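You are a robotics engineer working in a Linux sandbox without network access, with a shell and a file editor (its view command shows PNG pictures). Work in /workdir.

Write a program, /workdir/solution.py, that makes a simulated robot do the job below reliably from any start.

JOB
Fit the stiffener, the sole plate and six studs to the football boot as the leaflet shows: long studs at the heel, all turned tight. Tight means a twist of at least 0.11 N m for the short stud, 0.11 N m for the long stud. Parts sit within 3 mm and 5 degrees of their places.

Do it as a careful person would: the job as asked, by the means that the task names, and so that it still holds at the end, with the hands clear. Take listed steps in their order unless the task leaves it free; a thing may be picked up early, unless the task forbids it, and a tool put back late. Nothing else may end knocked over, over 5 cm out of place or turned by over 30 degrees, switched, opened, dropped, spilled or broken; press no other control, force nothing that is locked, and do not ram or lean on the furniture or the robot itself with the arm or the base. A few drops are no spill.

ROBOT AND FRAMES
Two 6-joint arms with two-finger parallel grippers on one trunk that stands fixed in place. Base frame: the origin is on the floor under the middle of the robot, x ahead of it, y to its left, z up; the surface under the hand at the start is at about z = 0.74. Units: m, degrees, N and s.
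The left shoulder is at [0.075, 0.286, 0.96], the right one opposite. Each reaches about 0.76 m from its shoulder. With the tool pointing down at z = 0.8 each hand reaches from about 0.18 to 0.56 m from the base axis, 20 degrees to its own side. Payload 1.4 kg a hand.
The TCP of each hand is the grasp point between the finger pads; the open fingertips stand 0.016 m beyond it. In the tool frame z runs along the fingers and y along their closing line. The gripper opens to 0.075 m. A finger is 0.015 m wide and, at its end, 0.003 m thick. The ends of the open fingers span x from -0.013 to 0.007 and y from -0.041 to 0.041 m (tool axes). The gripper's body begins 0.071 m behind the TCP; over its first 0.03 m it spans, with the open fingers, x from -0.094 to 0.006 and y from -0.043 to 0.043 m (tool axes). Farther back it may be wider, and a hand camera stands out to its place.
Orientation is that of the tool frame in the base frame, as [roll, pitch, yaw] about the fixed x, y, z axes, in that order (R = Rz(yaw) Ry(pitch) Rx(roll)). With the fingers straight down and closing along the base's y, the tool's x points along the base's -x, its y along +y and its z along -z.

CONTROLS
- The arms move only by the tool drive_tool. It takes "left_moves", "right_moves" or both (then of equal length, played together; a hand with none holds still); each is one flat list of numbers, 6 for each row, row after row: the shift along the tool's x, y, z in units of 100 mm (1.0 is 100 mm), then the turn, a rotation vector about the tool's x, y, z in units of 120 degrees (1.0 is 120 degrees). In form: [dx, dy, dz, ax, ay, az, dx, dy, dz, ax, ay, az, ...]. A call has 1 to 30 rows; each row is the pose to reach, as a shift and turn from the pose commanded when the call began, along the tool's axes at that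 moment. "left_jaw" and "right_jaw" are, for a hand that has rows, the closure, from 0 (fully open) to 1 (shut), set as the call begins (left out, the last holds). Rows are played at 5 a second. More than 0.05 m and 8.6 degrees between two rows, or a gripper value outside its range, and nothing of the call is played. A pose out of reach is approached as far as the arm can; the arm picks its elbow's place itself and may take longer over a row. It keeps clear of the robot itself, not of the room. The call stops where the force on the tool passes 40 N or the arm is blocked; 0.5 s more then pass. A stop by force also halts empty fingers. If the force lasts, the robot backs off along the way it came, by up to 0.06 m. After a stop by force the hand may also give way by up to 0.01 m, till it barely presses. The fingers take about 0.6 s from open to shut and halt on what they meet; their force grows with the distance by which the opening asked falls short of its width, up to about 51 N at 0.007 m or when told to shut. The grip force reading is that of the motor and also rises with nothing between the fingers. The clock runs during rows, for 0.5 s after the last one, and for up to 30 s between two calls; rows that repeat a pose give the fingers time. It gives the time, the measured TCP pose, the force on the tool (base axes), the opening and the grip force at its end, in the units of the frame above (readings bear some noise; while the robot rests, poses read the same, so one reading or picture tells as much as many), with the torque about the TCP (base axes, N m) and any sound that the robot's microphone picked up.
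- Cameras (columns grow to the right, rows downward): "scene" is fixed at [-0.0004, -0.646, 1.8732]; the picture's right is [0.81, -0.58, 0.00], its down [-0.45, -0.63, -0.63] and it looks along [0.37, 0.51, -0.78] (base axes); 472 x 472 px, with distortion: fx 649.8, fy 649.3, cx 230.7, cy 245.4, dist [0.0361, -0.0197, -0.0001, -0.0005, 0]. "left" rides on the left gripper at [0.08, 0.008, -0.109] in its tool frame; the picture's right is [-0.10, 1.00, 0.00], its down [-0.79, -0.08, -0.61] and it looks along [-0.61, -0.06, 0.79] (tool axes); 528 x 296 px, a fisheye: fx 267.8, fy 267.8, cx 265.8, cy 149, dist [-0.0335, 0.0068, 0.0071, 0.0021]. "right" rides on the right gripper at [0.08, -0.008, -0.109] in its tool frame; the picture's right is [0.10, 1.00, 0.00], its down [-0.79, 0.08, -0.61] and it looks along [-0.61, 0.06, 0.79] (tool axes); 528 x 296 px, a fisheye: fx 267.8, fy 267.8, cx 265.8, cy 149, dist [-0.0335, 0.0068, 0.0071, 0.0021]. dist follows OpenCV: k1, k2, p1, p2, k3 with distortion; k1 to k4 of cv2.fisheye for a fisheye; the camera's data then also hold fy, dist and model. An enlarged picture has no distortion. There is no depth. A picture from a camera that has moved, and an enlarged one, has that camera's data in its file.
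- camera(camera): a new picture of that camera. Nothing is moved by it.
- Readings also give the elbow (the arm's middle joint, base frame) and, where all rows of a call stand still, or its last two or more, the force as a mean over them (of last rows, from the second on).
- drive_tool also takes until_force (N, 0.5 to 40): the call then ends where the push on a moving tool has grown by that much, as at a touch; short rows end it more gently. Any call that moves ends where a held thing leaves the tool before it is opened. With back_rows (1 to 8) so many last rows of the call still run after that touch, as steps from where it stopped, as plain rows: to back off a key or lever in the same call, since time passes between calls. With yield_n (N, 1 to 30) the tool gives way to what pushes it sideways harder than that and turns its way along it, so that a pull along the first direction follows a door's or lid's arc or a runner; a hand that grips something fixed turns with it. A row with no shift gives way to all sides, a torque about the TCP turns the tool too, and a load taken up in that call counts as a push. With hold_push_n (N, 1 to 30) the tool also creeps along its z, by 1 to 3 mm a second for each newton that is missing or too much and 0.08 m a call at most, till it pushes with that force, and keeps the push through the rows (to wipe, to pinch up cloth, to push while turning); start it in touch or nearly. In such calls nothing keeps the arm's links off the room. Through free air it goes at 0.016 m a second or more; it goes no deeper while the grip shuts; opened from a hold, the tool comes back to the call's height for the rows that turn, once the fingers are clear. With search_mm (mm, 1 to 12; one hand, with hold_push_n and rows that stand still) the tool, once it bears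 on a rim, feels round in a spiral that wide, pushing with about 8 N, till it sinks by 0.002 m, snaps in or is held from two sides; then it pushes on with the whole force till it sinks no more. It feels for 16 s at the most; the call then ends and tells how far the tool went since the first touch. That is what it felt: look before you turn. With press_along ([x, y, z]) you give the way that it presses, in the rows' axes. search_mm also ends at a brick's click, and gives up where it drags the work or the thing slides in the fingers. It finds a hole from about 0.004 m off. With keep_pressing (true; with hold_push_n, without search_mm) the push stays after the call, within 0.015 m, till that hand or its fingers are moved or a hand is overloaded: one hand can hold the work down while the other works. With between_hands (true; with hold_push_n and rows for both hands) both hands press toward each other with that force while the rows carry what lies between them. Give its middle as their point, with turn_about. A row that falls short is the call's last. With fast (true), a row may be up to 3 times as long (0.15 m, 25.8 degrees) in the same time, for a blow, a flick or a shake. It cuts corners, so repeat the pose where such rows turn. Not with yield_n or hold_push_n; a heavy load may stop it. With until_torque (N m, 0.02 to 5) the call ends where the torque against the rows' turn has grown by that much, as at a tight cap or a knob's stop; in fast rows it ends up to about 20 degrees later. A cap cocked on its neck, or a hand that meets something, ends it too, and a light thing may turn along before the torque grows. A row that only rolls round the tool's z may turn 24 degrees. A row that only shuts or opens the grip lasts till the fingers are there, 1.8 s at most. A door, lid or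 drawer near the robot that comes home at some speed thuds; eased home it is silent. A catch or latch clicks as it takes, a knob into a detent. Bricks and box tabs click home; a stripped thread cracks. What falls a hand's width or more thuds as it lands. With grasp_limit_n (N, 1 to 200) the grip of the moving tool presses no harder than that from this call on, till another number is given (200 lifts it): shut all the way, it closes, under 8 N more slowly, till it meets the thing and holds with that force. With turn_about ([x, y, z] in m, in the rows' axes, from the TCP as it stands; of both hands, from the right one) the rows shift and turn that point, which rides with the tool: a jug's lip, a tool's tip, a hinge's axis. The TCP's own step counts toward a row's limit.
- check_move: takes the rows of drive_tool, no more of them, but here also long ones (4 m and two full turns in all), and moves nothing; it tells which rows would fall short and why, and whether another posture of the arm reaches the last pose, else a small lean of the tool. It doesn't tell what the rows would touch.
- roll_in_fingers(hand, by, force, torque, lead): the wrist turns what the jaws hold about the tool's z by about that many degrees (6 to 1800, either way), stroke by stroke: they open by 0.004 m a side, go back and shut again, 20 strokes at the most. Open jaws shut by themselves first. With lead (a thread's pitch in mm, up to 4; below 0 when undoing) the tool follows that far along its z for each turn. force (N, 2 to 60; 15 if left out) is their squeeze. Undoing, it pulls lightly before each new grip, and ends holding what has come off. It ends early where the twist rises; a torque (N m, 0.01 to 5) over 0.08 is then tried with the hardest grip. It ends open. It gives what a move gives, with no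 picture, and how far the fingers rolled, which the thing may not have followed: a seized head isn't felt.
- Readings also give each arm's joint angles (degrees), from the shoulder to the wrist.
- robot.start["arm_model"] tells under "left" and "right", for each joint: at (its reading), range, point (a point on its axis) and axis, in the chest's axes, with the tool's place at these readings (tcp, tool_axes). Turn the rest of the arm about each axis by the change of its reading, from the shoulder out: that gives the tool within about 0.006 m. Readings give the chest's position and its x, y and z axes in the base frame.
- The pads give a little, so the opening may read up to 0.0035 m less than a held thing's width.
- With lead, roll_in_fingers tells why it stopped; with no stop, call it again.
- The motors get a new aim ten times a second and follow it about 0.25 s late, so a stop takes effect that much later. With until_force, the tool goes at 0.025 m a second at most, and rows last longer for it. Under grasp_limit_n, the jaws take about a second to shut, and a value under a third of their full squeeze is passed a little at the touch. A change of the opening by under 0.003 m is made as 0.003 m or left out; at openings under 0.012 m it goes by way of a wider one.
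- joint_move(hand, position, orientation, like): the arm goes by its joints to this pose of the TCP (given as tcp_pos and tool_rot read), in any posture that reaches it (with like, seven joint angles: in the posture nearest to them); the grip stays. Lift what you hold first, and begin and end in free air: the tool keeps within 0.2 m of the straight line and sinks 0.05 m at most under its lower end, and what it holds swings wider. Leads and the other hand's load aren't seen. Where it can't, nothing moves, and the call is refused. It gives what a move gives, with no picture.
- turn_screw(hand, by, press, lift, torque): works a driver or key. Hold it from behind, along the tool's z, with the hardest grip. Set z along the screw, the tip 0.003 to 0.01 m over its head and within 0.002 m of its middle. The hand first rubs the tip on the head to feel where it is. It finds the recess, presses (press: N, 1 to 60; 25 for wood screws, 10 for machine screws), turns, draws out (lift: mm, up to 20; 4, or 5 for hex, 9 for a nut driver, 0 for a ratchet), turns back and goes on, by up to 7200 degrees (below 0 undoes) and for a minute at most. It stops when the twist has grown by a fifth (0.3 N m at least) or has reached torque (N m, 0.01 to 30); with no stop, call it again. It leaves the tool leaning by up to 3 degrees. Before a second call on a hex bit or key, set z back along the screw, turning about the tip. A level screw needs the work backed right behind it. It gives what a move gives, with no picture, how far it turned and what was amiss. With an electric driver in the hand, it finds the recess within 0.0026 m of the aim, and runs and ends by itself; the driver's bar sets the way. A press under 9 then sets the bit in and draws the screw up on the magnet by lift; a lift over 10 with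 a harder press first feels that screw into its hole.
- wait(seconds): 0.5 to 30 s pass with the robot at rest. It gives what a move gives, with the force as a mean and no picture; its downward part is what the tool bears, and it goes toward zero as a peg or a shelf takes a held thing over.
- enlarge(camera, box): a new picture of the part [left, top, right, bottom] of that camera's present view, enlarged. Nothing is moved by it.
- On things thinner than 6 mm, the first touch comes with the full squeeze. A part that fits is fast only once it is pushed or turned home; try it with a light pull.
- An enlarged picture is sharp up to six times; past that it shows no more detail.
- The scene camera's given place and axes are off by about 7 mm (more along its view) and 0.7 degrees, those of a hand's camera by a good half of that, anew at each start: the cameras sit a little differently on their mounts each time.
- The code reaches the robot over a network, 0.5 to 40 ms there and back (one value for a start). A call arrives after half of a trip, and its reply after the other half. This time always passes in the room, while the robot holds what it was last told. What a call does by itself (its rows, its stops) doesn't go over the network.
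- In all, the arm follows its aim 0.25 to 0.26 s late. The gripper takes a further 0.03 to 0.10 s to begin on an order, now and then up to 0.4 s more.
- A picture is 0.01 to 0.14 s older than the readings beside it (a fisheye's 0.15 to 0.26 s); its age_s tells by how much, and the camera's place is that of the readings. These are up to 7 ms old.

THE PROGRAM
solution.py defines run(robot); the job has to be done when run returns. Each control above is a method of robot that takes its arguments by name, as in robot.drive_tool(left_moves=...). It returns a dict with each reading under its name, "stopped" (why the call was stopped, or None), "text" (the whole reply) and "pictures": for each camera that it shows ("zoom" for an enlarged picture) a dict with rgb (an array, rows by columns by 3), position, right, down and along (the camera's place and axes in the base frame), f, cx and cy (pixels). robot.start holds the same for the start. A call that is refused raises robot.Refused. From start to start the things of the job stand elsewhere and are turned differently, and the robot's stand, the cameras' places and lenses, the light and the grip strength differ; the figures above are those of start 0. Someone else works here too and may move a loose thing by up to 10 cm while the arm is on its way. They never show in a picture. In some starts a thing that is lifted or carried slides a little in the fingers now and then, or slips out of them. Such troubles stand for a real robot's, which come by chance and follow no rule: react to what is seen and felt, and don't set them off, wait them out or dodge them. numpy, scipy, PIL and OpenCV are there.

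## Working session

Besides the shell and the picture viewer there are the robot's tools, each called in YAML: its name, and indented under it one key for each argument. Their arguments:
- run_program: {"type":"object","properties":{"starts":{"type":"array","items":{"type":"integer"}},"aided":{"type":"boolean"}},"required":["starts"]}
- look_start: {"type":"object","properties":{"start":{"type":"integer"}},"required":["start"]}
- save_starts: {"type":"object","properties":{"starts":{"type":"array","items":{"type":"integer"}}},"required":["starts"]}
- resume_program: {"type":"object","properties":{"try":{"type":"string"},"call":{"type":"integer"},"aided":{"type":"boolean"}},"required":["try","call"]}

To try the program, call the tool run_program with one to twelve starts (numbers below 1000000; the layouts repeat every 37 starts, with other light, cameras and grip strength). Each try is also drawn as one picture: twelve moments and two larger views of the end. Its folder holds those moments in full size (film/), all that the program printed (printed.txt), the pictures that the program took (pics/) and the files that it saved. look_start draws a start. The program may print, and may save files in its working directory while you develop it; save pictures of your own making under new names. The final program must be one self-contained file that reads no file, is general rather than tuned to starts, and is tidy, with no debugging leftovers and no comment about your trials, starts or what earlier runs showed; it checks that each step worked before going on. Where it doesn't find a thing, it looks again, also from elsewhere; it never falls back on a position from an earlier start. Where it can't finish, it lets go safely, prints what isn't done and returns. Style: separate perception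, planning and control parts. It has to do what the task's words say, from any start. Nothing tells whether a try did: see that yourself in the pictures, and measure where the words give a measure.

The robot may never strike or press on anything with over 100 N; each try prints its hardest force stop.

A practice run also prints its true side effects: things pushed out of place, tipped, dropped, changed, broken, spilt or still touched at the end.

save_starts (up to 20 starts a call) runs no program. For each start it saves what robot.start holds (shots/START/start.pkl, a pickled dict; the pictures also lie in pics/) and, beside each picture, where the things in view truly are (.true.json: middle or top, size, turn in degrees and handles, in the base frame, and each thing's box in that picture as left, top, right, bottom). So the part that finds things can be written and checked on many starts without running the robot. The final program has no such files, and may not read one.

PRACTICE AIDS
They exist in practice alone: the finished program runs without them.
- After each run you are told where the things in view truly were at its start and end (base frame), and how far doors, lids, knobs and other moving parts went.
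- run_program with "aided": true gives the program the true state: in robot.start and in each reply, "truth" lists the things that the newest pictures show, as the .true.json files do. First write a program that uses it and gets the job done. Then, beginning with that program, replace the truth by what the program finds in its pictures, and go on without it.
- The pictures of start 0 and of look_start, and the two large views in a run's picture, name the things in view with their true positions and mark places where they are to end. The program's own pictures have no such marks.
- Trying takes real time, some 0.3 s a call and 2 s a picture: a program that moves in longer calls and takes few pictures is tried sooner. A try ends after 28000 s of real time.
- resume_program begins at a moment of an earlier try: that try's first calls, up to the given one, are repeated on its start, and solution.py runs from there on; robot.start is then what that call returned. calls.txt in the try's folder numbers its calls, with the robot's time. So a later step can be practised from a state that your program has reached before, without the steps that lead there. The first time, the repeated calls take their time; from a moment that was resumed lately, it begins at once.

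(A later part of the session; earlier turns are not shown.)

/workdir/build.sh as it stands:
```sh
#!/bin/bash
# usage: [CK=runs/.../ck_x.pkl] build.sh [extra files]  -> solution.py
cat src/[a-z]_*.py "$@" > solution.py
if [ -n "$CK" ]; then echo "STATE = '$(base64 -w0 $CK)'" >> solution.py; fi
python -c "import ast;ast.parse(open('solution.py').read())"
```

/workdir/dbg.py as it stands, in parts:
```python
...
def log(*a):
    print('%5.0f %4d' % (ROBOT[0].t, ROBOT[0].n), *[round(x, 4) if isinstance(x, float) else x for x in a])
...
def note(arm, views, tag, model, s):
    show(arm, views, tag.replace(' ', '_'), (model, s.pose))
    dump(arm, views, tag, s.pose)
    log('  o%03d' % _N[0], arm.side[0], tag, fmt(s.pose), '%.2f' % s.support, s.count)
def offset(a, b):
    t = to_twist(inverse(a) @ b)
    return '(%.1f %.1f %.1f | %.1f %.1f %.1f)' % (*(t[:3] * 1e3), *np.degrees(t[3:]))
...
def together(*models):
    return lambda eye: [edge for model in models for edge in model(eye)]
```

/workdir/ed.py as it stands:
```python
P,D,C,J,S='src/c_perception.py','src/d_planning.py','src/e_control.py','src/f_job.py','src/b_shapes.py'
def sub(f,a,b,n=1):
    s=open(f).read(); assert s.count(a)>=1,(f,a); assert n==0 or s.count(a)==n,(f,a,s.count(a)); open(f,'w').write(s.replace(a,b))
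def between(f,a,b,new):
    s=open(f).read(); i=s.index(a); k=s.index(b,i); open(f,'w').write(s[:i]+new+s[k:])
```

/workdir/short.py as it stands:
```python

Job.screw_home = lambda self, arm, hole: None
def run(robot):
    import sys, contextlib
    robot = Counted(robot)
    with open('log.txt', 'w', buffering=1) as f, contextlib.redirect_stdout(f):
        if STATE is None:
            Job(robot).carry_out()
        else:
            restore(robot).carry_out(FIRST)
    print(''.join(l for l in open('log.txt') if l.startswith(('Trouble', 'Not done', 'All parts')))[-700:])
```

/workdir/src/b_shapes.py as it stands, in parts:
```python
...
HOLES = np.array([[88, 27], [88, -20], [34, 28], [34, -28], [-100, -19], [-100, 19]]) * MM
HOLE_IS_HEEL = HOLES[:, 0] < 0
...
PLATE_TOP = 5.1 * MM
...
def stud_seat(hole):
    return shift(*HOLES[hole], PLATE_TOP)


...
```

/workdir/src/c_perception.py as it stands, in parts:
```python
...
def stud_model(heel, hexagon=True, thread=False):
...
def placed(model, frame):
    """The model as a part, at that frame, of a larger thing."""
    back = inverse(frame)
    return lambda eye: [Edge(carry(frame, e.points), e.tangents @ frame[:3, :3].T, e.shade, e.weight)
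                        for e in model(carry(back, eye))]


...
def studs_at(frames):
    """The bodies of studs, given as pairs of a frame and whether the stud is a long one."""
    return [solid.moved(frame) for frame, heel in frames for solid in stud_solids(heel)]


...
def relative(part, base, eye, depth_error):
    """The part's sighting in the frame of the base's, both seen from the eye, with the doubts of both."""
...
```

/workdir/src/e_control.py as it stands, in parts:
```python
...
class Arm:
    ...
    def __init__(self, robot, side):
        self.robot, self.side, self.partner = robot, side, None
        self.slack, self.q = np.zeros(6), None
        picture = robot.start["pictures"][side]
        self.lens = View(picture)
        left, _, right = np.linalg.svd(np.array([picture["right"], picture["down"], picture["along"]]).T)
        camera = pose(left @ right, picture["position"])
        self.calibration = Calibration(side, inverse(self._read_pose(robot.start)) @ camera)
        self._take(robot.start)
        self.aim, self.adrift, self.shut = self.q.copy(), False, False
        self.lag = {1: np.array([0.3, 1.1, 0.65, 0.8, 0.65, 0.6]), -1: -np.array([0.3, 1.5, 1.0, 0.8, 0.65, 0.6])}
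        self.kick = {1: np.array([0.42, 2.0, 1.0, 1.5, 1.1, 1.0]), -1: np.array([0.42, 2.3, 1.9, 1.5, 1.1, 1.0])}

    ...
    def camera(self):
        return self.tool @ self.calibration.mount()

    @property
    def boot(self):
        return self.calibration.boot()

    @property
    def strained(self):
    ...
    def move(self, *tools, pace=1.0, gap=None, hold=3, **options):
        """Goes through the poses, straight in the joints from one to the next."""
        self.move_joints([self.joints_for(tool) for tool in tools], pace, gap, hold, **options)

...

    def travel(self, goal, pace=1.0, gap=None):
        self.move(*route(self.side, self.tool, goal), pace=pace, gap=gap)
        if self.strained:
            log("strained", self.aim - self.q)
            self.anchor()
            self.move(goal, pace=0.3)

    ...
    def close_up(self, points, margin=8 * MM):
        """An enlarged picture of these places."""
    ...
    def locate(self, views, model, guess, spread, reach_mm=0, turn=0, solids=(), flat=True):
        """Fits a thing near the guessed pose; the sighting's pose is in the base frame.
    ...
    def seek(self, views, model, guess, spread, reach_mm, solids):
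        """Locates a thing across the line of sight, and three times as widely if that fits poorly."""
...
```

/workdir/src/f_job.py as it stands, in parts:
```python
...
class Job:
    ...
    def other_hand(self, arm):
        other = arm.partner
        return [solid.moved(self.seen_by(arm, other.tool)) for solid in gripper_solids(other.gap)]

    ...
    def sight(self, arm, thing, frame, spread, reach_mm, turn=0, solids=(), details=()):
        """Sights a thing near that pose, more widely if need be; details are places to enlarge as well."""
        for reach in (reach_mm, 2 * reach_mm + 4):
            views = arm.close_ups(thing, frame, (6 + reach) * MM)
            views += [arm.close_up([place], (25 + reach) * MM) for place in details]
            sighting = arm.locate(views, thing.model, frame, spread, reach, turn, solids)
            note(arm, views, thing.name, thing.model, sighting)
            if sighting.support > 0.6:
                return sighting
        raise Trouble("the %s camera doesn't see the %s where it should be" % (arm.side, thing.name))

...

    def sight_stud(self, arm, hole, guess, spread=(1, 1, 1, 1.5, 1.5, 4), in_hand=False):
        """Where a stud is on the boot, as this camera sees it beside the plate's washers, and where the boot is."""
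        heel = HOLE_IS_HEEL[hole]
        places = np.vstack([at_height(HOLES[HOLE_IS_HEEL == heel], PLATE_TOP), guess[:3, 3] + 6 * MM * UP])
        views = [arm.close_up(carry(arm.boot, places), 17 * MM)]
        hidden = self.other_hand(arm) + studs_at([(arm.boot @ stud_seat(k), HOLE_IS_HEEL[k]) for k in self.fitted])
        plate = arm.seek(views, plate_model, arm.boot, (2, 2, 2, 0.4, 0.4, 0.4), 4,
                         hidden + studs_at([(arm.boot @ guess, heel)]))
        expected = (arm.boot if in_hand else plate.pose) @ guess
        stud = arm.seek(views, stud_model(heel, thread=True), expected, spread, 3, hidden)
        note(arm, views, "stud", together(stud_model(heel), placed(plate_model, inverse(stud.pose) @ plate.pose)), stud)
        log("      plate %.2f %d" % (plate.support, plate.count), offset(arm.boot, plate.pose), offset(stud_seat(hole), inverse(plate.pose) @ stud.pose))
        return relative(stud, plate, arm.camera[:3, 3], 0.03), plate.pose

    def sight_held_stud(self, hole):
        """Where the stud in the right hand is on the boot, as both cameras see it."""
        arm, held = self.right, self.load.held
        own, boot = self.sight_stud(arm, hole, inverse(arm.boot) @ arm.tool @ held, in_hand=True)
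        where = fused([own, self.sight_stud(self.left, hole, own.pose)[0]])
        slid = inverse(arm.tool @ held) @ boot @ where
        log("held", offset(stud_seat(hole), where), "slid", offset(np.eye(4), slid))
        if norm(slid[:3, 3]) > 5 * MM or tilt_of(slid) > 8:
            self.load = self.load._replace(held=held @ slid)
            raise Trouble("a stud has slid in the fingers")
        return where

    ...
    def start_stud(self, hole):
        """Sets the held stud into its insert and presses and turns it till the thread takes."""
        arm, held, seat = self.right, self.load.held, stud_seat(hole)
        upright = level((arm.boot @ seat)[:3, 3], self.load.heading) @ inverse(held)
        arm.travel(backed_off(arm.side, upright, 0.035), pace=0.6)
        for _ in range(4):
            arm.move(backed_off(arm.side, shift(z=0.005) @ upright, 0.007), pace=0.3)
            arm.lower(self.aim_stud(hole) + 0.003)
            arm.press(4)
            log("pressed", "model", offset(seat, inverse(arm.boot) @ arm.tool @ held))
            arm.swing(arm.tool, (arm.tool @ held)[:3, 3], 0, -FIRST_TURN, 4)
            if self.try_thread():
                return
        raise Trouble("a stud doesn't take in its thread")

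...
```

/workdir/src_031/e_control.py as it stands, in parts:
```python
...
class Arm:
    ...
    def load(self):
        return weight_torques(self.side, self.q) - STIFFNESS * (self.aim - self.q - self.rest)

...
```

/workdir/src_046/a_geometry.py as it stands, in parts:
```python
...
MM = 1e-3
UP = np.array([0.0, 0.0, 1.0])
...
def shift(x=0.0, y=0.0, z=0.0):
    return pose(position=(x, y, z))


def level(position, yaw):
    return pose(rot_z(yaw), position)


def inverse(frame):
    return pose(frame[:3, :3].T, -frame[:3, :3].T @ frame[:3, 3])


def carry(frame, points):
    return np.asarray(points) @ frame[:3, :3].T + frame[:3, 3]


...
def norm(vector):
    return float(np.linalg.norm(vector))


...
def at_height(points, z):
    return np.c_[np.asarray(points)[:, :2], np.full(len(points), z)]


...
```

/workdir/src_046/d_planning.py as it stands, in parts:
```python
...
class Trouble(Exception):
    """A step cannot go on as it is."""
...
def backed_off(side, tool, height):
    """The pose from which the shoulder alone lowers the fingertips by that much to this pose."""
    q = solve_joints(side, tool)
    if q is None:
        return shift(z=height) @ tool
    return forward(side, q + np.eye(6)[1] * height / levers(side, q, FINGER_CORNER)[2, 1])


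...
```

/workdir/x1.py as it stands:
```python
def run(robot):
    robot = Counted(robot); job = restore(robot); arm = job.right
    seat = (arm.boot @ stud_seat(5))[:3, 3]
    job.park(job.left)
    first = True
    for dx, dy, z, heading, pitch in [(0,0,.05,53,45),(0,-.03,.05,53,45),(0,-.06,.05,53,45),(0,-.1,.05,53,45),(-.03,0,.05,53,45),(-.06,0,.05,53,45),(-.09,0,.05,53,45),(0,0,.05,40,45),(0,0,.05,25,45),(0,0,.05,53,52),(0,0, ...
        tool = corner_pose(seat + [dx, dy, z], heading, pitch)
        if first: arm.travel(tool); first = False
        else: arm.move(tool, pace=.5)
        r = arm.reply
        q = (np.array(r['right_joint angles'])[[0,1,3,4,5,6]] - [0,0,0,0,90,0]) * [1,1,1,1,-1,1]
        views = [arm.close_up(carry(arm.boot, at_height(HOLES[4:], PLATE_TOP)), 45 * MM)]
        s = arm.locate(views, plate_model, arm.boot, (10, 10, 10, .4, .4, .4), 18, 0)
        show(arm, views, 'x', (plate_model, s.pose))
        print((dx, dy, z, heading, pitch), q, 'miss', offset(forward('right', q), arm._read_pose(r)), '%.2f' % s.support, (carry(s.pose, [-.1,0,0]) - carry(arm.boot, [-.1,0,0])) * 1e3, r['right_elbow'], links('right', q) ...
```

```bash
cd /workdir && python - <<'EOF'
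from ed import *
sub('x1.py', "[(0,0,.05,53,45),(0,-.03,.05,53,45),(0,-.06,.05,53,45),(0,-.1,.05,53,45),(-.03,0,.05,53,45),(-.06,0,.05,53,45),(-.09,0,.05,53,45),(0,0,.05,40,45),(0,0,.05,25,45),(0,0,.05,53,52),(0,0,.09,53,45),(0,0,.03,53,45),(-.03,.03,.05,53,45),(-.06,.06,.05,53,45)]",
 "[(0,0,.05,53,50),(0,-.03,.05,53,50),(0,-.06,.05,53,50),(0,-.1,.05,53,50),(-.03,0,.05,53,50),(-.06,0,.05,53,50),(-.09,0,.05,53,50),(0,0,.05,40,50),(0,0,.05,25,50),(0,0,.06,53,58),(0,0,.09,53,52),(0,0,.03,53,50),(-.03,.03,.05,53,50),(-.06,.06,.05,53,50),(0,0,.03,53,50),(0,0,.02,53,50),(0,0,.015,53,50)]")
EOF
CK=runs/048_start205/ck_held5.pkl ./build.sh dbg.py x1.py
```

```text
(no output)
```

resume_program:
  try: "048_start205"
  call: 588

```text
start 205: the program ran to its end; ended at 856 s after 35 calls; force stops 0; side effects: boot stud4 is still touched; picture: runs/050_start205/film.png
truly, at the start (base frame, m): stiffener middle [0.597, 0.186, 0.746], turned -106.0 degrees; sole plate middle [0.452, 0.31, 0.746], turned -68.0 degrees; short stud middle [0.421, -0.276, 0.763], turned -60.0 degrees; short stud middle [0.471, -0.362, 0.763], turned -60.0 degrees; short stud middle [0.464, -0.25, 0.763], turned -60.0 degrees; short stud middle [0.489, -0.294, 0.763], turned -60.0 degrees; long stud middle [0.446, -0.319, 0.765], turned -60.0 degrees; long stud middle [0.515, -0.337, 0.765], turned -60.0 degrees; stud block middle [0.468, -0.306, 0.749], turned -60.0 degrees
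truly, at the end (base frame, m): stiffener middle [0.53, 0.032, 0.869], turned -90.0 degrees; sole plate middle [0.531, 0.0, 0.871], turned -90.0 degrees; short stud middle [0.557, -0.088, 0.879], turned -23.0 degrees; short stud middle [0.51, -0.088, 0.879], turned -20.0 degrees; short stud middle [0.558, -0.034, 0.879], turned -17.0 degrees; short stud middle [0.502, -0.034, 0.879], turned -14.0 degrees; long stud middle [0.564, 0.091, 0.884], turned 22.0 degrees; long stud middle [0.514, -0.336, 0.765], turned -59.0 degrees; leaflet middle [0.741, 0.098, 0.873], turned -91.0 degrees; stud block middle [0.467, -0.306, 0.749], turned -59.0 degrees
.0 0.1 0.0) 0.90 [-3.87  0.5   1.64] [0.2431, -0.195, 1.143] [0.2427, -0.1954, 1.1427]
(0, -0.1, 0.05, 53, 50) [ 25.9  41.4  69.8  27.1  19.4 -18.6] miss (-0.1 -0.4 -0.4 | 0.0 0.0 -0.0) 1.00 [-0.29 -0.75  0.16] [0.235, -0.2149, 1.1578] [0.235, -0.215, 1.158]
(-0.03, 0, 0.05, 53, 50) [ 37.3  48.1  58.3  29.8  11.3 -10.5] miss (-0.6 -0.2 -0.3 | -0.0 -0.1 -0.1) 1.00 [-6.28  2.84  2.96] [0.2318, -0.1691, 1.136] [0.2322, -0.1688, 1.1363]
(-0.06, 0, 0.05, 53, 50) [39.4 41.4 70.1 24.3  9.6 -9. ] miss (0.6 -0.6 0.1 | 0.0 0.0 0.0) 1.00 [-0.09 -0.54  1.2 ] [0.211, -0.1771, 1.1579] [0.2104, -0.1765, 1.158]
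(-0.09, 0, 0.05, 53, 50) [41.4 36.1 79.3 20.4  7.9 -7.6] miss (-0.3 0.1 -0.4 | 0.1 -0.0 0.0) 0.99 [-0.98  0.13  1.48] [0.192, -0.1839, 1.1729] [0.1917, -0.1839, 1.1733]
(0, 0, 0.05, 40, 50) [37.7 54.6 46.4 33.9  0.8 -1.7] miss (0.1 0.1 -0.0 | -0.0 -0.0 0.0) 1.00 [-13.59   4.57   4.91] [0.2461, -0.1561, 1.1132] [0.2461, -0.1562, 1.1129]
(0, 0, 0.05, 25, 50) [ 40.5  56.1  43.6  35.9 -12.6   9.9] miss (0.0 0.5 0.1 | -0.0 0.0 -0.1) 0.99 [-15.25   6.48   5.12] [0.2422, -0.1452, 1.1071] [0.2418, -0.1447, 1.1072]
(0, 0, 0.06, 53, 58) [ 34.8  48.4  61.8  18.3  15.1 -10.5] miss (-0.5 0.2 -0.3 | 0.0 -0.1 0.0) 1.00 [-3.21  0.42  2.44] [0.2379, -0.1759, 1.135] [0.2385, -0.1759, 1.1353]
(0, 0, 0.09, 53, 52) [ 35.6  56.   35.8  42.4  12.7 -11.6] miss (0.2 0.0 -0.2 | -0.0 0.0 -0.0) 1.00 [-19.49   6.26   7.9 ] [0.254, -0.1612, 1.108] [0.2542, -0.161, 1.1076]
(0, 0, 0.03, 53, 50) [ 35.2  56.9  47.1  32.4  12.8 -12.1] miss (-0.2 -0.2 -0.2 | 0.0 -0.0 0.0) 0.96 [-14.52   4.82   4.87] [0.2571, -0.1609, 1.1041] [0.2571, -0.161, 1.1042]
(-0.03, 0.03, 0.05, 53, 50) [39.7 54.6 46.  35.2  9.2 -9. ] miss (0.5 0.3 0.5 | 0.0 0.1 0.1) 0.97 [-13.29   6.14   5.61] [0.2412, -0.1499, 1.1132] [0.241, -0.1498, 1.1129]
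(-0.06, 0.06, 0.05, 53, 50) [44.5 53.5 49.  33.3  5.9 -6. ] miss (-0.3 -0.0 0.1 | -0.1 -0.1 -0.0) 0.99 [-8.46  1.77  4.79] [0.2259, -0.1372, 1.117] [0.2256, -0.1372, 1.117]
(0, 0, 0.03, 53, 50) [ 35.2  57.7  45.   32.8  12.9 -12. ] miss (0.7 -0.1 0.2 | -0.0 0.0 0.0) 0.92 [-16.19   5.78   5.27] [0.2589, -0.16, 1.101] [0.2587, -0.1598, 1.1011]
(0, 0, 0.02, 53, 50) [ 35.1  57.3  48.7  30.8  13.1 -12. ] miss (-0.1 -0.6 -0.1 | 0.0 -0.1 -0.0) 0.78 [-14.14   5.63   4.99] [0.2578, -0.1609, 1.1031] [0.2581, -0.1608, 1.1026]
(0, 0, 0.015, 53, 50) [ 35.1  57.3  49.2  29.9  12.4 -12. ] miss (0.5 0.3 0.3 | -0.0 0.1 -0.0) 0.78 [-13.9    5.47   4.87] [0.2579, -0.1609, 1.102] [0.2581, -0.1608, 1.1026]
```

```bash
cd /workdir && cat an31.py | head -30; for r in 044 043; do grep -h "plate [01]\.[0-9][0-9] " runs/${r}_*/log.txt | awk '{print $4}' | sort -n | head -24 | tr '\n' ' '; echo; done; grep -n "\.boot\b" src/*.py | grep -v "calibration.boot" | wc -l
```

```text
import re,glob,sys,numpy as np,collections
S=collections.defaultdict(list)
for d in sorted(glob.glob('runs/%s_*'%sys.argv[1])):
    hole=None;L=open(d+'/log.txt').read().split('\n')
    for i,l in enumerate(L):
        m=re.match(r'CHECKPOINT (held|started)(\d)',l)
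        if m: hole=int(m[2]); ph=m[1]
        m=re.search(r'o\d+ ([rl]) stud \[.* ([\d.]+) (\d+)$',l)
        if m and hole is not None:
            p=re.search(r'plate ([\d.]+) (\d+) \(([-\d. ]+)\|',L[i+1])
            S[(ph,'heel' if hole>3 else 'toe',m[1])].append([float(m[2]),float(p[1]),float(p[2]),*map(float,p[3].split())])
for k in sorted(S):
    a=np.array(S[k]); print(k,len(a)); 
    for n,c in zip(['stud','plate','count','dx','dy','dz'],a.T): print('    ',n,np.percentile(c,[0,2,10,50,90,98,100]).round(2))
0.51 0.69 0.71 0.76 0.77 0.80 0.80 0.81 0.81 0.81 0.82 0.83 0.83 0.83 0.84 0.84 0.84 0.85 0.85 0.86 0.86 0.87 0.87 0.87 
0.16 0.19 0.20 0.21 0.29 0.29 0.41 0.60 0.60 0.61 0.65 0.68 0.68 0.72 0.74 0.75 0.76 0.79 0.80 0.81 0.82 0.84 0.84 0.85 
31
```

```bash
cd /workdir && python - <<'EOF'
from ed import *
sub(C, """        self.slack, self.q = np.zeros(6), None
""", """        self.slack, self.q, self.bias = np.zeros(6), None, np.zeros(3)
""")
sub(C, """    def boot(self):
        return self.calibration.boot()
""", """    def boot(self):
        \"\"\"The boot as this arm finds it from about its present posture; a stretched arm's readings have a bias.\"\"\"
        return shift(*self.bias) @ self.calibration.boot()
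""")
sub(C, """    def travel(self, goal, pace=1.0, gap=None):
""", """    def travel(self, goal, pace=1.0, gap=None):
        self.bias = np.zeros(3)
""")
sub(J, "for reach in (reach_mm, 2 * reach_mm + 4):", "for reach in (reach_mm, reach_mm + 8, reach_mm + 20):")
between(J, "    def sight_stud(self, arm, hole, guess,", "    def sight_held_stud(", '''    def sight_washers(self, arm, hole, stud, margin):
        """Sights the plate round a hole, past a stud at about that pose on the boot, and mends the arm's bias."""
        heel = HOLE_IS_HEEL[hole]
        places = np.vstack([at_height(HOLES[HOLE_IS_HEEL == heel], PLATE_TOP), stud[:3, 3] + 6 * MM * UP])
        views = [arm.close_up(carry(arm.boot, places), margin)]
        hidden = self.in_the_way(arm) + studs_at([(arm.boot @ stud, heel)])
        plate = arm.seek(views, plate_model, arm.boot, (2, 2, 2, 0.4, 0.4, 0.4), 4, hidden)
        if plate.support < 0.7:
            wider = arm.locate(views, plate_model, arm.boot, (10, 10, 10, 0.4, 0.4, 0.4), 20, solids=hidden)
            plate = max(plate, wider, key=lambda sighting: sighting.support)
        log("      plate %.2f %d" % (plate.support, plate.count), offset(arm.boot, plate.pose), arm.bias * 1e3)
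        if plate.support < 0.45:
            note(arm, views, "washers", plate_model, plate)
            raise Trouble("the %s camera doesn't see the plate's washers" % arm.side)
        miss = ((plate.pose - arm.boot) @ stud_seat(hole))[:3, 3]
        if norm(miss) > 2.5 * MM:
            arm.bias = arm.bias + miss
        return plate, views

    def in_the_way(self, arm):
        return self.other_hand(arm) + studs_at([(arm.boot @ stud_seat(k), HOLE_IS_HEEL[k]) for k in self.fitted])

    def sight_stud(self, arm, hole, guess, spread=(1, 1, 1, 1.5, 1.5, 4), in_hand=False):
        """Where a stud is on the boot, as this camera sees it beside the plate's washers, and where the boot is."""
        plate, views = self.sight_washers(arm, hole, guess, 17 * MM)
        expected = arm.tool @ self.load.held if in_hand else plate.pose @ guess
        stud = arm.seek(views, stud_model(HOLE_IS_HEEL[hole], thread=True), expected, spread, 3, self.in_the_way(arm))
        note(arm, views, "stud", together(stud_model(HOLE_IS_HEEL[hole]), placed(plate_model, inverse(stud.pose) @ plate.pose)), stud)
        log("      stud", offset(stud_seat(hole), inverse(plate.pose) @ stud.pose))
        return relative(stud, plate, arm.camera[:3, 3], 0.03), plate.pose

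''')
sub(J, """        upright = level((arm.boot @ seat)[:3, 3], self.load.heading) @ inverse(held)
        arm.travel(backed_off(arm.side, upright, 0.035), pace=0.6)
        for _ in range(4):
            arm.move(backed_off(arm.side, shift(z=0.005) @ upright, 0.007), pace=0.3)
""", """
        def above(straight, backed):
            upright = level(carry(arm.boot @ seat, straight * UP), self.load.heading) @ inverse(held)
            return backed_off(arm.side, upright, backed)

        arm.travel(above(0.0, 0.035), pace=0.6)
        self.sight_washers(arm, hole, inverse(arm.boot) @ arm.tool @ held, 35 * MM)
        for _ in range(4):
            arm.move(above(0.005, 0.007), pace=0.3)
""")
EOF
sed -n '/def start_stud/,/def follow_stud/p' src/f_job.py; ./build.sh dbg.py short.py
```

```text
    def start_stud(self, hole):
        """Sets the held stud into its insert and presses and turns it till the thread takes."""
        arm, held, seat = self.right, self.load.held, stud_seat(hole)

        def above(straight, backed):
            upright = level(carry(arm.boot @ seat, straight * UP), self.load.heading) @ inverse(held)
            return backed_off(arm.side, upright, backed)

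        arm.travel(above(0.0, 0.035), pace=0.6)
        self.sight_washers(arm, hole, inverse(arm.boot) @ arm.tool @ held, 35 * MM)
        for _ in range(4):
            arm.move(above(0.005, 0.007), pace=0.3)
            arm.lower(self.aim_stud(hole) + 0.003)
            arm.press(4)
            log("pressed", "model", offset(seat, inverse(arm.boot) @ arm.tool @ held))
            arm.swing(arm.tool, (arm.tool @ held)[:3, 3], 0, -FIRST_TURN, 4)
            if self.try_thread():
                return
        raise Trouble("a stud doesn't take in its thread")

    def follow_stud(self, arm, hole):
```

run_program:
  starts: [205,242,109,146,183,112,119,124,125]

```text
start 205: the program ran to its end; ended at 718 s after 562 calls; force stops 0; side effects: none; picture: runs/051_start205/film.png
truly, at the start (base frame, m): stiffener middle [0.597, 0.186, 0.746], turned -106.0 degrees; sole plate middle [0.452, 0.31, 0.746], turned -68.0 degrees; short stud middle [0.421, -0.276, 0.763], turned -60.0 degrees; short stud middle [0.471, -0.362, 0.763], turned -60.0 degrees; short stud middle [0.464, -0.25, 0.763], turned -60.0 degrees; short stud middle [0.489, -0.294, 0.763], turned -60.0 degrees; long stud middle [0.446, -0.319, 0.765], turned -60.0 degrees; long stud middle [0.515, -0.337, 0.765], turned -60.0 degrees; stud block middle [0.468, -0.306, 0.749], turned -60.0 degrees
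truly, at the end (base frame, m): stiffener middle [0.53, 0.032, 0.869], turned -90.0 degrees; sole plate middle [0.531, 0.0, 0.871], turned -90.0 degrees; short stud middle [0.557, -0.088, 0.879], turned -22.0 degrees; short stud middle [0.51, -0.088, 0.879], turned -20.0 degrees; short stud middle [0.558, -0.034, 0.879], turned -17.0 degrees; short stud middle [0.502, -0.034, 0.879], turned -15.0 degrees; long stud middle [0.549, 0.1, 0.881], turned -8.0 degrees; long stud middle [0.511, 0.1, 0.881], turned -6.0 degrees; stud block middle [0.467, -0.307, 0.749], turned -60.0 degrees
All parts are fitted and tight.

start 242: the program ran to its end; ended at 732 s after 574 calls; force stops 0; side effects: none; picture: runs/051_start242/film.png
truly, at the start (base frame, m): stiffener middle [0.597, 0.186, 0.746], turned -106.0 degrees; sole plate middle [0.452, 0.31, 0.746], turned -68.0 degrees; short stud middle [0.421, -0.276, 0.763], turned -60.0 degrees; short stud middle [0.471, -0.362, 0.763], turned -60.0 degrees; short stud middle [0.464, -0.25, 0.763], turned -60.0 degrees; short stud middle [0.489, -0.294, 0.763], turned -60.0 degrees; long stud middle [0.446, -0.319, 0.765], turned -60.0 degrees; long stud middle [0.515, -0.337, 0.765], turned -60.0 degrees; stud block middle [0.468, -0.306, 0.749], turned -60.0 degrees
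truly, at the end (base frame, m): stiffener middle [0.531, 0.032, 0.869], turned -90.0 degrees; sole plate middle [0.531, 0.0, 0.871], turned -90.0 degrees; short stud middle [0.557, -0.088, 0.879], turned -23.0 degrees; short stud middle [0.51, -0.088, 0.879], turned -21.0 degrees; short stud middle [0.558, -0.034, 0.879], turned -79.0 degrees; short stud middle [0.502, -0.034, 0.879], turned -14.0 degrees; long stud middle [0.549, 0.1, 0.881], turned -8.0 degrees; long stud middle [0.511, 0.1, 0.881], turned -6.0 degrees; stud block middle [0.467, -0.306, 0.749], turned -60.0 degrees
Trouble: the left arm was stopped (stopped in row 4 (left hand): the held thing left the tool; the commanded pose is now the measured one).
Trouble: the left arm was stopped (stopped in row 7 (left hand): the held thing left the tool; the commanded pose is now the measured one).
All parts are fitted and tight.

start 109: the program ran to its end; ended at 842 s after 649 calls; force stops 0; side effects: none; picture: runs/051_start109/film.png
truly, at the start (base frame, m): stiffener middle [0.665, 0.306, 0.746], turned -78.0 degrees; sole plate middle [0.448, 0.287, 0.746], turned -71.0 degrees; short stud middle [0.491, -0.259, 0.763], turned -57.0 degrees; short stud middle [0.546, -0.342, 0.763], turned -57.0 degrees; short stud middle [0.533, -0.231, 0.763], turned -57.0 degrees; short stud middle [0.56, -0.273, 0.763], turned -57.0 degrees; long stud middle [0.519, -0.301, 0.765], turned -57.0 degrees; long stud middle [0.588, -0.315, 0.765], turned -57.0 degrees; stud block middle [0.54, -0.287, 0.749], turned -57.0 degrees
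truly, at the end (base frame, m): stiffener middle [0.531, 0.032, 0.869], turned -90.0 degrees; sole plate middle [0.531, -0.001, 0.871], turned -90.0 degrees; short stud middle [0.557, -0.088, 0.879], turned -20.0 degrees; short stud middle [0.51, -0.088, 0.879], turned -18.0 degrees; short stud middle [0.558, -0.034, 0.879], turned -74.0 degrees; short stud middle [0.502, -0.034, 0.879], turned -11.0 degrees; long stud middle [0.549, 0.1, 0.881], turned -2.0 degrees; long stud middle [0.511, 0.1, 0.881], turned -1.0 degrees; stud block middle [0.539, -0.287, 0.749], turned -56.0 degrees
Trouble: the stiffener has left its seat.
All parts are fitted and tight.

start 146: the program ran to its end; ended at 791 s after 593 calls; force stops 0; side effects: none; picture: runs/051_start146/film.png
truly, at the start (base frame, m): stiffener middle [0.665, 0.306, 0.746], turned -78.0 degrees; sole plate middle [0.448, 0.287, 0.746], turned -71.0 degrees; short stud middle [0.491, -0.259, 0.763], turned -57.0 degrees; short stud middle [0.546, -0.342, 0.763], turned -57.0 degrees; short stud middle [0.533, -0.231, 0.763], turned -57.0 degrees; short stud middle [0.56, -0.273, 0.763], turned -57.0 degrees; long stud middle [0.519, -0.301, 0.765], turned -57.0 degrees; long stud middle [0.588, -0.315, 0.765], turned -57.0 degrees; stud block middle [0.54, -0.287, 0.749], turned -57.0 degrees
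truly, at the end (base frame, m): stiffener middle [0.53, 0.031, 0.869], turned -90.0 degrees; sole plate middle [0.53, -0.001, 0.871], turned -90.0 degrees; short stud middle [0.557, -0.088, 0.879], turned -20.0 degrees; short stud middle [0.51, -0.088, 0.879], turned -17.0 degrees; short stud middle [0.558, -0.034, 0.879], turned -76.0 degrees; short stud middle [0.502, -0.034, 0.879], turned -12.0 degrees; long stud middle [0.549, 0.1, 0.881], turned -3.0 degrees; long stud middle [0.511, 0.1, 0.881], turned 0.0 degrees; stud block middle [0.538, -0.287, 0.749], turned -57.0 degrees
All parts are fitted and tight.

start 183: the program ran to its end; ended at 623 s after 489 calls; force stops 0; side effects: none; picture: runs/051_start183/film.png
truly, at the start (base frame, m): stiffener middle [0.665, 0.306, 0.746], turned -78.0 degrees; sole plate middle [0.448, 0.287, 0.746], turned -71.0 degrees; short stud middle [0.491, -0.259, 0.763], turned -57.0 degrees; short stud middle [0.546, -0.342, 0.763], turned -57.0 degrees; short stud middle [0.533, -0.231, 0.763], turned -57.0 degrees; short stud middle [0.56, -0.273, 0.763], turned -57.0 degrees; long stud middle [0.519, -0.301, 0.765], turned -57.0 degrees; long stud middle [0.588, -0.315, 0.765], turned -57.0 degrees; stud block middle [0.54, -0.287, 0.749], turned -57.0 degrees
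truly, at the end (base frame, m): stiffener middle [0.531, 0.032, 0.869], turned -90.0 degrees; sole plate middle [0.531, 0.0, 0.871], turned -90.0 degrees; short stud middle [0.557, -0.088, 0.879], turned -20.0 degrees; short stud middle [0.51, -0.088, 0.879], turned -17.0 degrees; short stud middle [0.558, -0.034, 0.879], turned -75.0 degrees; short stud middle [0.502, -0.034, 0.879], turned -11.0 degrees; long stud middle [0.549, 0.1, 0.881], turned -3.0 degrees; long stud middle [0.511, 0.1, 0.881], turned 0.0 degrees; stud block middle [0.539, -0.287, 0.749], turned -56.0 degrees
Trouble: the left camera doesn't see the sole plate where it should be.
All parts are fitted and tight.

start 112: the program ran to its end; ended at 706 s after 530 calls; force stops 0; side effects: none; picture: runs/051_start112/film.png
truly, at the start (base frame, m): stiffener middle [0.495, 0.224, 0.746], turned -111.0 degrees; sole plate middle [0.362, 0.278, 0.746], turned -75.0 degrees; short stud middle [0.51, -0.268, 0.763], turned -97.0 degrees; short stud middle [0.499, -0.367, 0.763], turned -97.0 degrees; short stud middle [0.56, -0.274, 0.763], turned -97.0 degrees; short stud middle [0.554, -0.323, 0.763], turned -97.0 degrees; long stud middle [0.505, -0.317, 0.765], turned -97.0 degrees; long stud middle [0.548, -0.373, 0.765], turned -97.0 degrees
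truly, at the end (base frame, m): stiffener middle [0.53, 0.033, 0.869], turned -90.0 degrees; sole plate middle [0.531, 0.001, 0.871], turned -90.0 degrees; short stud middle [0.558, -0.034, 0.879], turned -78.0 degrees; short stud middle [0.557, -0.088, 0.879], turned -82.0 degrees; short stud middle [0.502, -0.034, 0.879], turned -74.0 degrees; short stud middle [0.51, -0.088, 0.879], turned -81.0 degrees; long stud middle [0.549, 0.1, 0.881], turned -66.0 degrees; long stud middle [0.511, 0.1, 0.881], turned -64.0 degrees; stud block middle [0.528, -0.32, 0.749], turned -96.0 degrees
All parts are fitted and tight.

start 119: the program ran to its end; ended at 642 s after 474 calls; force stops 0; side effects: none; picture: runs/051_start119/film.png
truly, at the start (base frame, m): stiffener middle [0.709, 0.302, 0.746], turned -94.0 degrees; sole plate middle [0.421, 0.273, 0.746], turned -79.0 degrees; short stud middle [0.48, -0.239, 0.763], turned -82.0 degrees; short stud middle [0.495, -0.338, 0.763], turned -82.0 degrees; short stud middle [0.53, -0.232, 0.763], turned -82.0 degrees; short stud middle [0.537, -0.282, 0.763], turned -82.0 degrees; long stud middle [0.488, -0.289, 0.765], turned -82.0 degrees; long stud middle [0.544, -0.331, 0.765], turned -82.0 degrees; stud block middle [0.512, -0.285, 0.749], turned -82.0 degrees
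truly, at the end (base frame, m): stiffener middle [0.53, 0.031, 0.869], turned 90.0 degrees; sole plate middle [0.53, 0.0, 0.871], turned -90.0 degrees; short stud middle [0.557, -0.088, 0.879], turned -82.0 degrees; short stud middle [0.558, -0.034, 0.879], turned -77.0 degrees; short stud middle [0.51, -0.088, 0.879], turned -79.0 degrees; short stud middle [0.502, -0.034, 0.879], turned -74.0 degrees; long stud middle [0.549, 0.1, 0.881], turned -66.0 degrees; long stud middle [0.511, 0.1, 0.881], turned -63.0 degrees; stud block middle [0.512, -0.285, 0.749], turned -82.0 degrees
All parts are fitted and tight.

start 124: the program ran to its end; ended at 677 s after 503 calls; force stops 0; side effects: none; picture: runs/051_start124/film.png
truly, at the start (base frame, m): stiffener middle [0.658, 0.292, 0.746], turned -120.0 degrees; sole plate middle [0.456, 0.281, 0.746], turned -92.0 degrees; short stud middle [0.488, -0.202, 0.763], turned -96.0 degrees; short stud middle [0.478, -0.301, 0.763], turned -96.0 degrees; short stud middle [0.537, -0.207, 0.763], turned -96.0 degrees; short stud middle [0.532, -0.256, 0.763], turned -96.0 degrees; long stud middle [0.483, -0.251, 0.765], turned -96.0 degrees; long stud middle [0.527, -0.306, 0.765], turned -96.0 degrees; stud block middle [0.507, -0.254, 0.749], turned -96.0 degrees
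truly, at the end (base frame, m): stiffener middle [0.53, 0.032, 0.869], turned 90.0 degrees; sole plate middle [0.531, 0.0, 0.871], turned -90.0 degrees; short stud middle [0.558, -0.034, 0.879], turned -136.0 degrees; short stud middle [0.557, -0.088, 0.879], turned -82.0 degrees; short stud middle [0.502, -0.034, 0.879], turned -134.0 degrees; short stud middle [0.51, -0.088, 0.879], turned -79.0 degrees; long stud middle [0.549, 0.1, 0.881], turned -65.0 degrees; long stud middle [0.511, 0.1, 0.881], turned -63.0 degrees; stud block middle [0.506, -0.254, 0.749], turned -95.0 degrees
All parts are fitted and tight.

start 125: the program ran to its end; ended at 584 s after 452 calls; force stops 0; side effects: none; picture: runs/051_start125/film.png
truly, at the start (base frame, m): stiffener middle [0.646, 0.278, 0.746], turned -72.0 degrees; sole plate middle [0.375, 0.227, 0.746], turned -104.0 degrees; short stud middle [0.43, -0.244, 0.763], turned -87.0 degrees; short stud middle [0.435, -0.344, 0.763], turned -87.0 degrees; short stud middle [0.48, -0.242, 0.763], turned -87.0 degrees; short stud middle [0.483, -0.292, 0.763], turned -87.0 degrees; long stud middle [0.433, -0.294, 0.765], turned -87.0 degrees; long stud middle [0.485, -0.342, 0.765], turned -87.0 degrees; stud block middle [0.458, -0.293, 0.749], turned -87.0 degrees
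truly, at the end (base frame, m): stiffener middle [0.53, 0.031, 0.869], turned -90.0 degrees; sole plate middle [0.53, 0.0, 0.871], turned -90.0 degrees; short stud middle [0.557, -0.088, 0.879], turned -82.0 degrees; short stud middle [0.558, -0.034, 0.879], turned -76.0 degrees; short stud middle [0.502, -0.034, 0.879], turned -73.0 degrees; short stud middle [0.51, -0.088, 0.879], turned -79.0 degrees; long stud middle [0.549, 0.1, 0.881], turned -65.0 degrees; long stud middle [0.511, 0.1, 0.881], turned -62.0 degrees; stud block middle [0.458, -0.293, 0.749], turned -87.0 degrees
All parts are fitted and tight.
```

```bash
cd /workdir && ls && cat mkfinal.py && wc -l src/*.py && grep -n -i -E "left the tool|slip" runs/051_start242/log.txt | head -20
```

```text
an1.pkl
an1.py
an10.py
an11.py
an12.py
an13.py
an14.py
an15.py
an16.py
an17.py
an2.py
an20.py
an21.py
an22.py
an23.py
an24.py
an25.py
an3.pkl
an3.py
an30.py
an31.py
an32.py
an33.py
an4.py
an40.py
an41.py
an42.py
an43.py
an44.py
an45.py
an46.py
an47.py
an5.py
an6.py
an7.py
an8.py
an9.py
base0.py
base1.py
boot_mean.npy
brief.sh
build.sh
cals.pkl
common.py
dbg.py
devlib.py
ed.py
exp1.py
exp10.py
exp11.py
exp2.py
exp3.py
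exp4.py
exp5.py
exp6.py
exp7.py
exp8.py
exp9.py
exp_b.py
exp_f.py
exp_g.py
final_047.py
full.py
geo1.py
geofit.py
kin0.py
layouts.pkl
lib.py
lin.pkl
mkfinal.py
models.py
mont.py
ov.py
pics
plate_mean.npy
plot.py
pm.py
rect.py
runs
short.py
shots
solution.py
src
src_031
src_035
src_039
src_046
start0
t1.py
t2.py
t3.py
t4.py
t5.py
t6.py
t7.py
t8.py
v
vis.py
x1.py
import re, glob, ast, sys
parts = [open(f).read().strip('\n') for f in sorted(glob.glob('src/[a-z]_*.py'))]
s = '\n\n\n'.join(parts) + '\n'
s = re.sub(r'(?m)^ *(log|note|state|checkpoint|snapshot)\(.*\n', '', s)
a = "    def carry_out(self, first=0):\n        steps = self.steps()[first:]\n"
assert a in s
s = s.replace(a, "    def carry_out(self):\n        steps = self.steps()\n")
s += "\n\ndef run(robot):\n    Job(robot).carry_out()\n"
tree = ast.parse(s)
open('solution.py', 'w').write(s)
# checks: undefined names, unused definitions, unused locals, long lines
import builtins
top = set()
for n in tree.body:
    if isinstance(n, (ast.FunctionDef, ast.ClassDef)): top.add(n.name)
    elif isinstance(n, (ast.Import, ast.ImportFrom)): top |= {(x.asname or x.name) for x in n.names}
    elif isinstance(n, ast.Assign):
        for t in n.targets: top |= {x.id for x in ast.walk(t) if isinstance(x, ast.Name)}
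loads = {x.id for x in ast.walk(tree) if isinstance(x, ast.Name) and isinstance(x.ctx, ast.Load)}
stores = {x.id for x in ast.walk(tree) if isinstance(x, ast.Name) and isinstance(x.ctx, ast.Store)} | {x.arg for x in ast.walk(tree) if isinstance(x, ast.arg)} | {x.name for x in ast.walk(tree) if isinstance(x, (ast.FunctionDef, ast.ExceptHandler)) and x.name}
attrs = {x.attr for x in ast.walk(tree) if isinstance(x, ast.Attribute) and isinstance(x.ctx, ast.Load)}
print('undefined', loads - top - stores - set(dir(builtins)))
print('unused top', top - loads - {'run'})
for c in tree.body:
    if isinstance(c, ast.ClassDef):
        print('unused in', c.name, [m.name for m in c.body if isinstance(m, ast.FunctionDef) and m.name not in attrs and not m.name.startswith('__')])
print('unused attrs', {x.attr for x in ast.walk(tree) if isinstance(x, ast.Attribute) and isinstance(x.ctx, ast.Store)} - attrs)
for f in ast.walk(tree):
    if isinstance(f, ast.FunctionDef):
        st = {x.id for x in ast.walk(f) if isinstance(x, ast.Name) and isinstance(x.ctx, ast.Store)} | {x.arg for x in f.args.args}
        ld = {x.id for x in ast.walk(f) if isinstance(x, ast.Name) and isinstance(x.ctx, ast.Load)}
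        if st - ld - {'_', 'self'}: print('unused local', f.name, st - ld - {'_', 'self'})
print('long', [i + 1 for i, l in enumerate(s.split('\n')) if len(l) > 120], 'lines', s.count('\n'))
  148 src/a_geometry.py
   80 src/b_shapes.py
  427 src/c_perception.py
  399 src/d_planning.py
  389 src/e_control.py
  572 src/f_job.py
 2015 total
66:Trouble: the left arm was stopped (stopped in row 4 (left hand): the held thing left the tool; the commanded pose is now the measured one).
82:Trouble: the left arm was stopped (stopped in row 7 (left hand): the held thing left the tool; the commanded pose is now the measured one).
```

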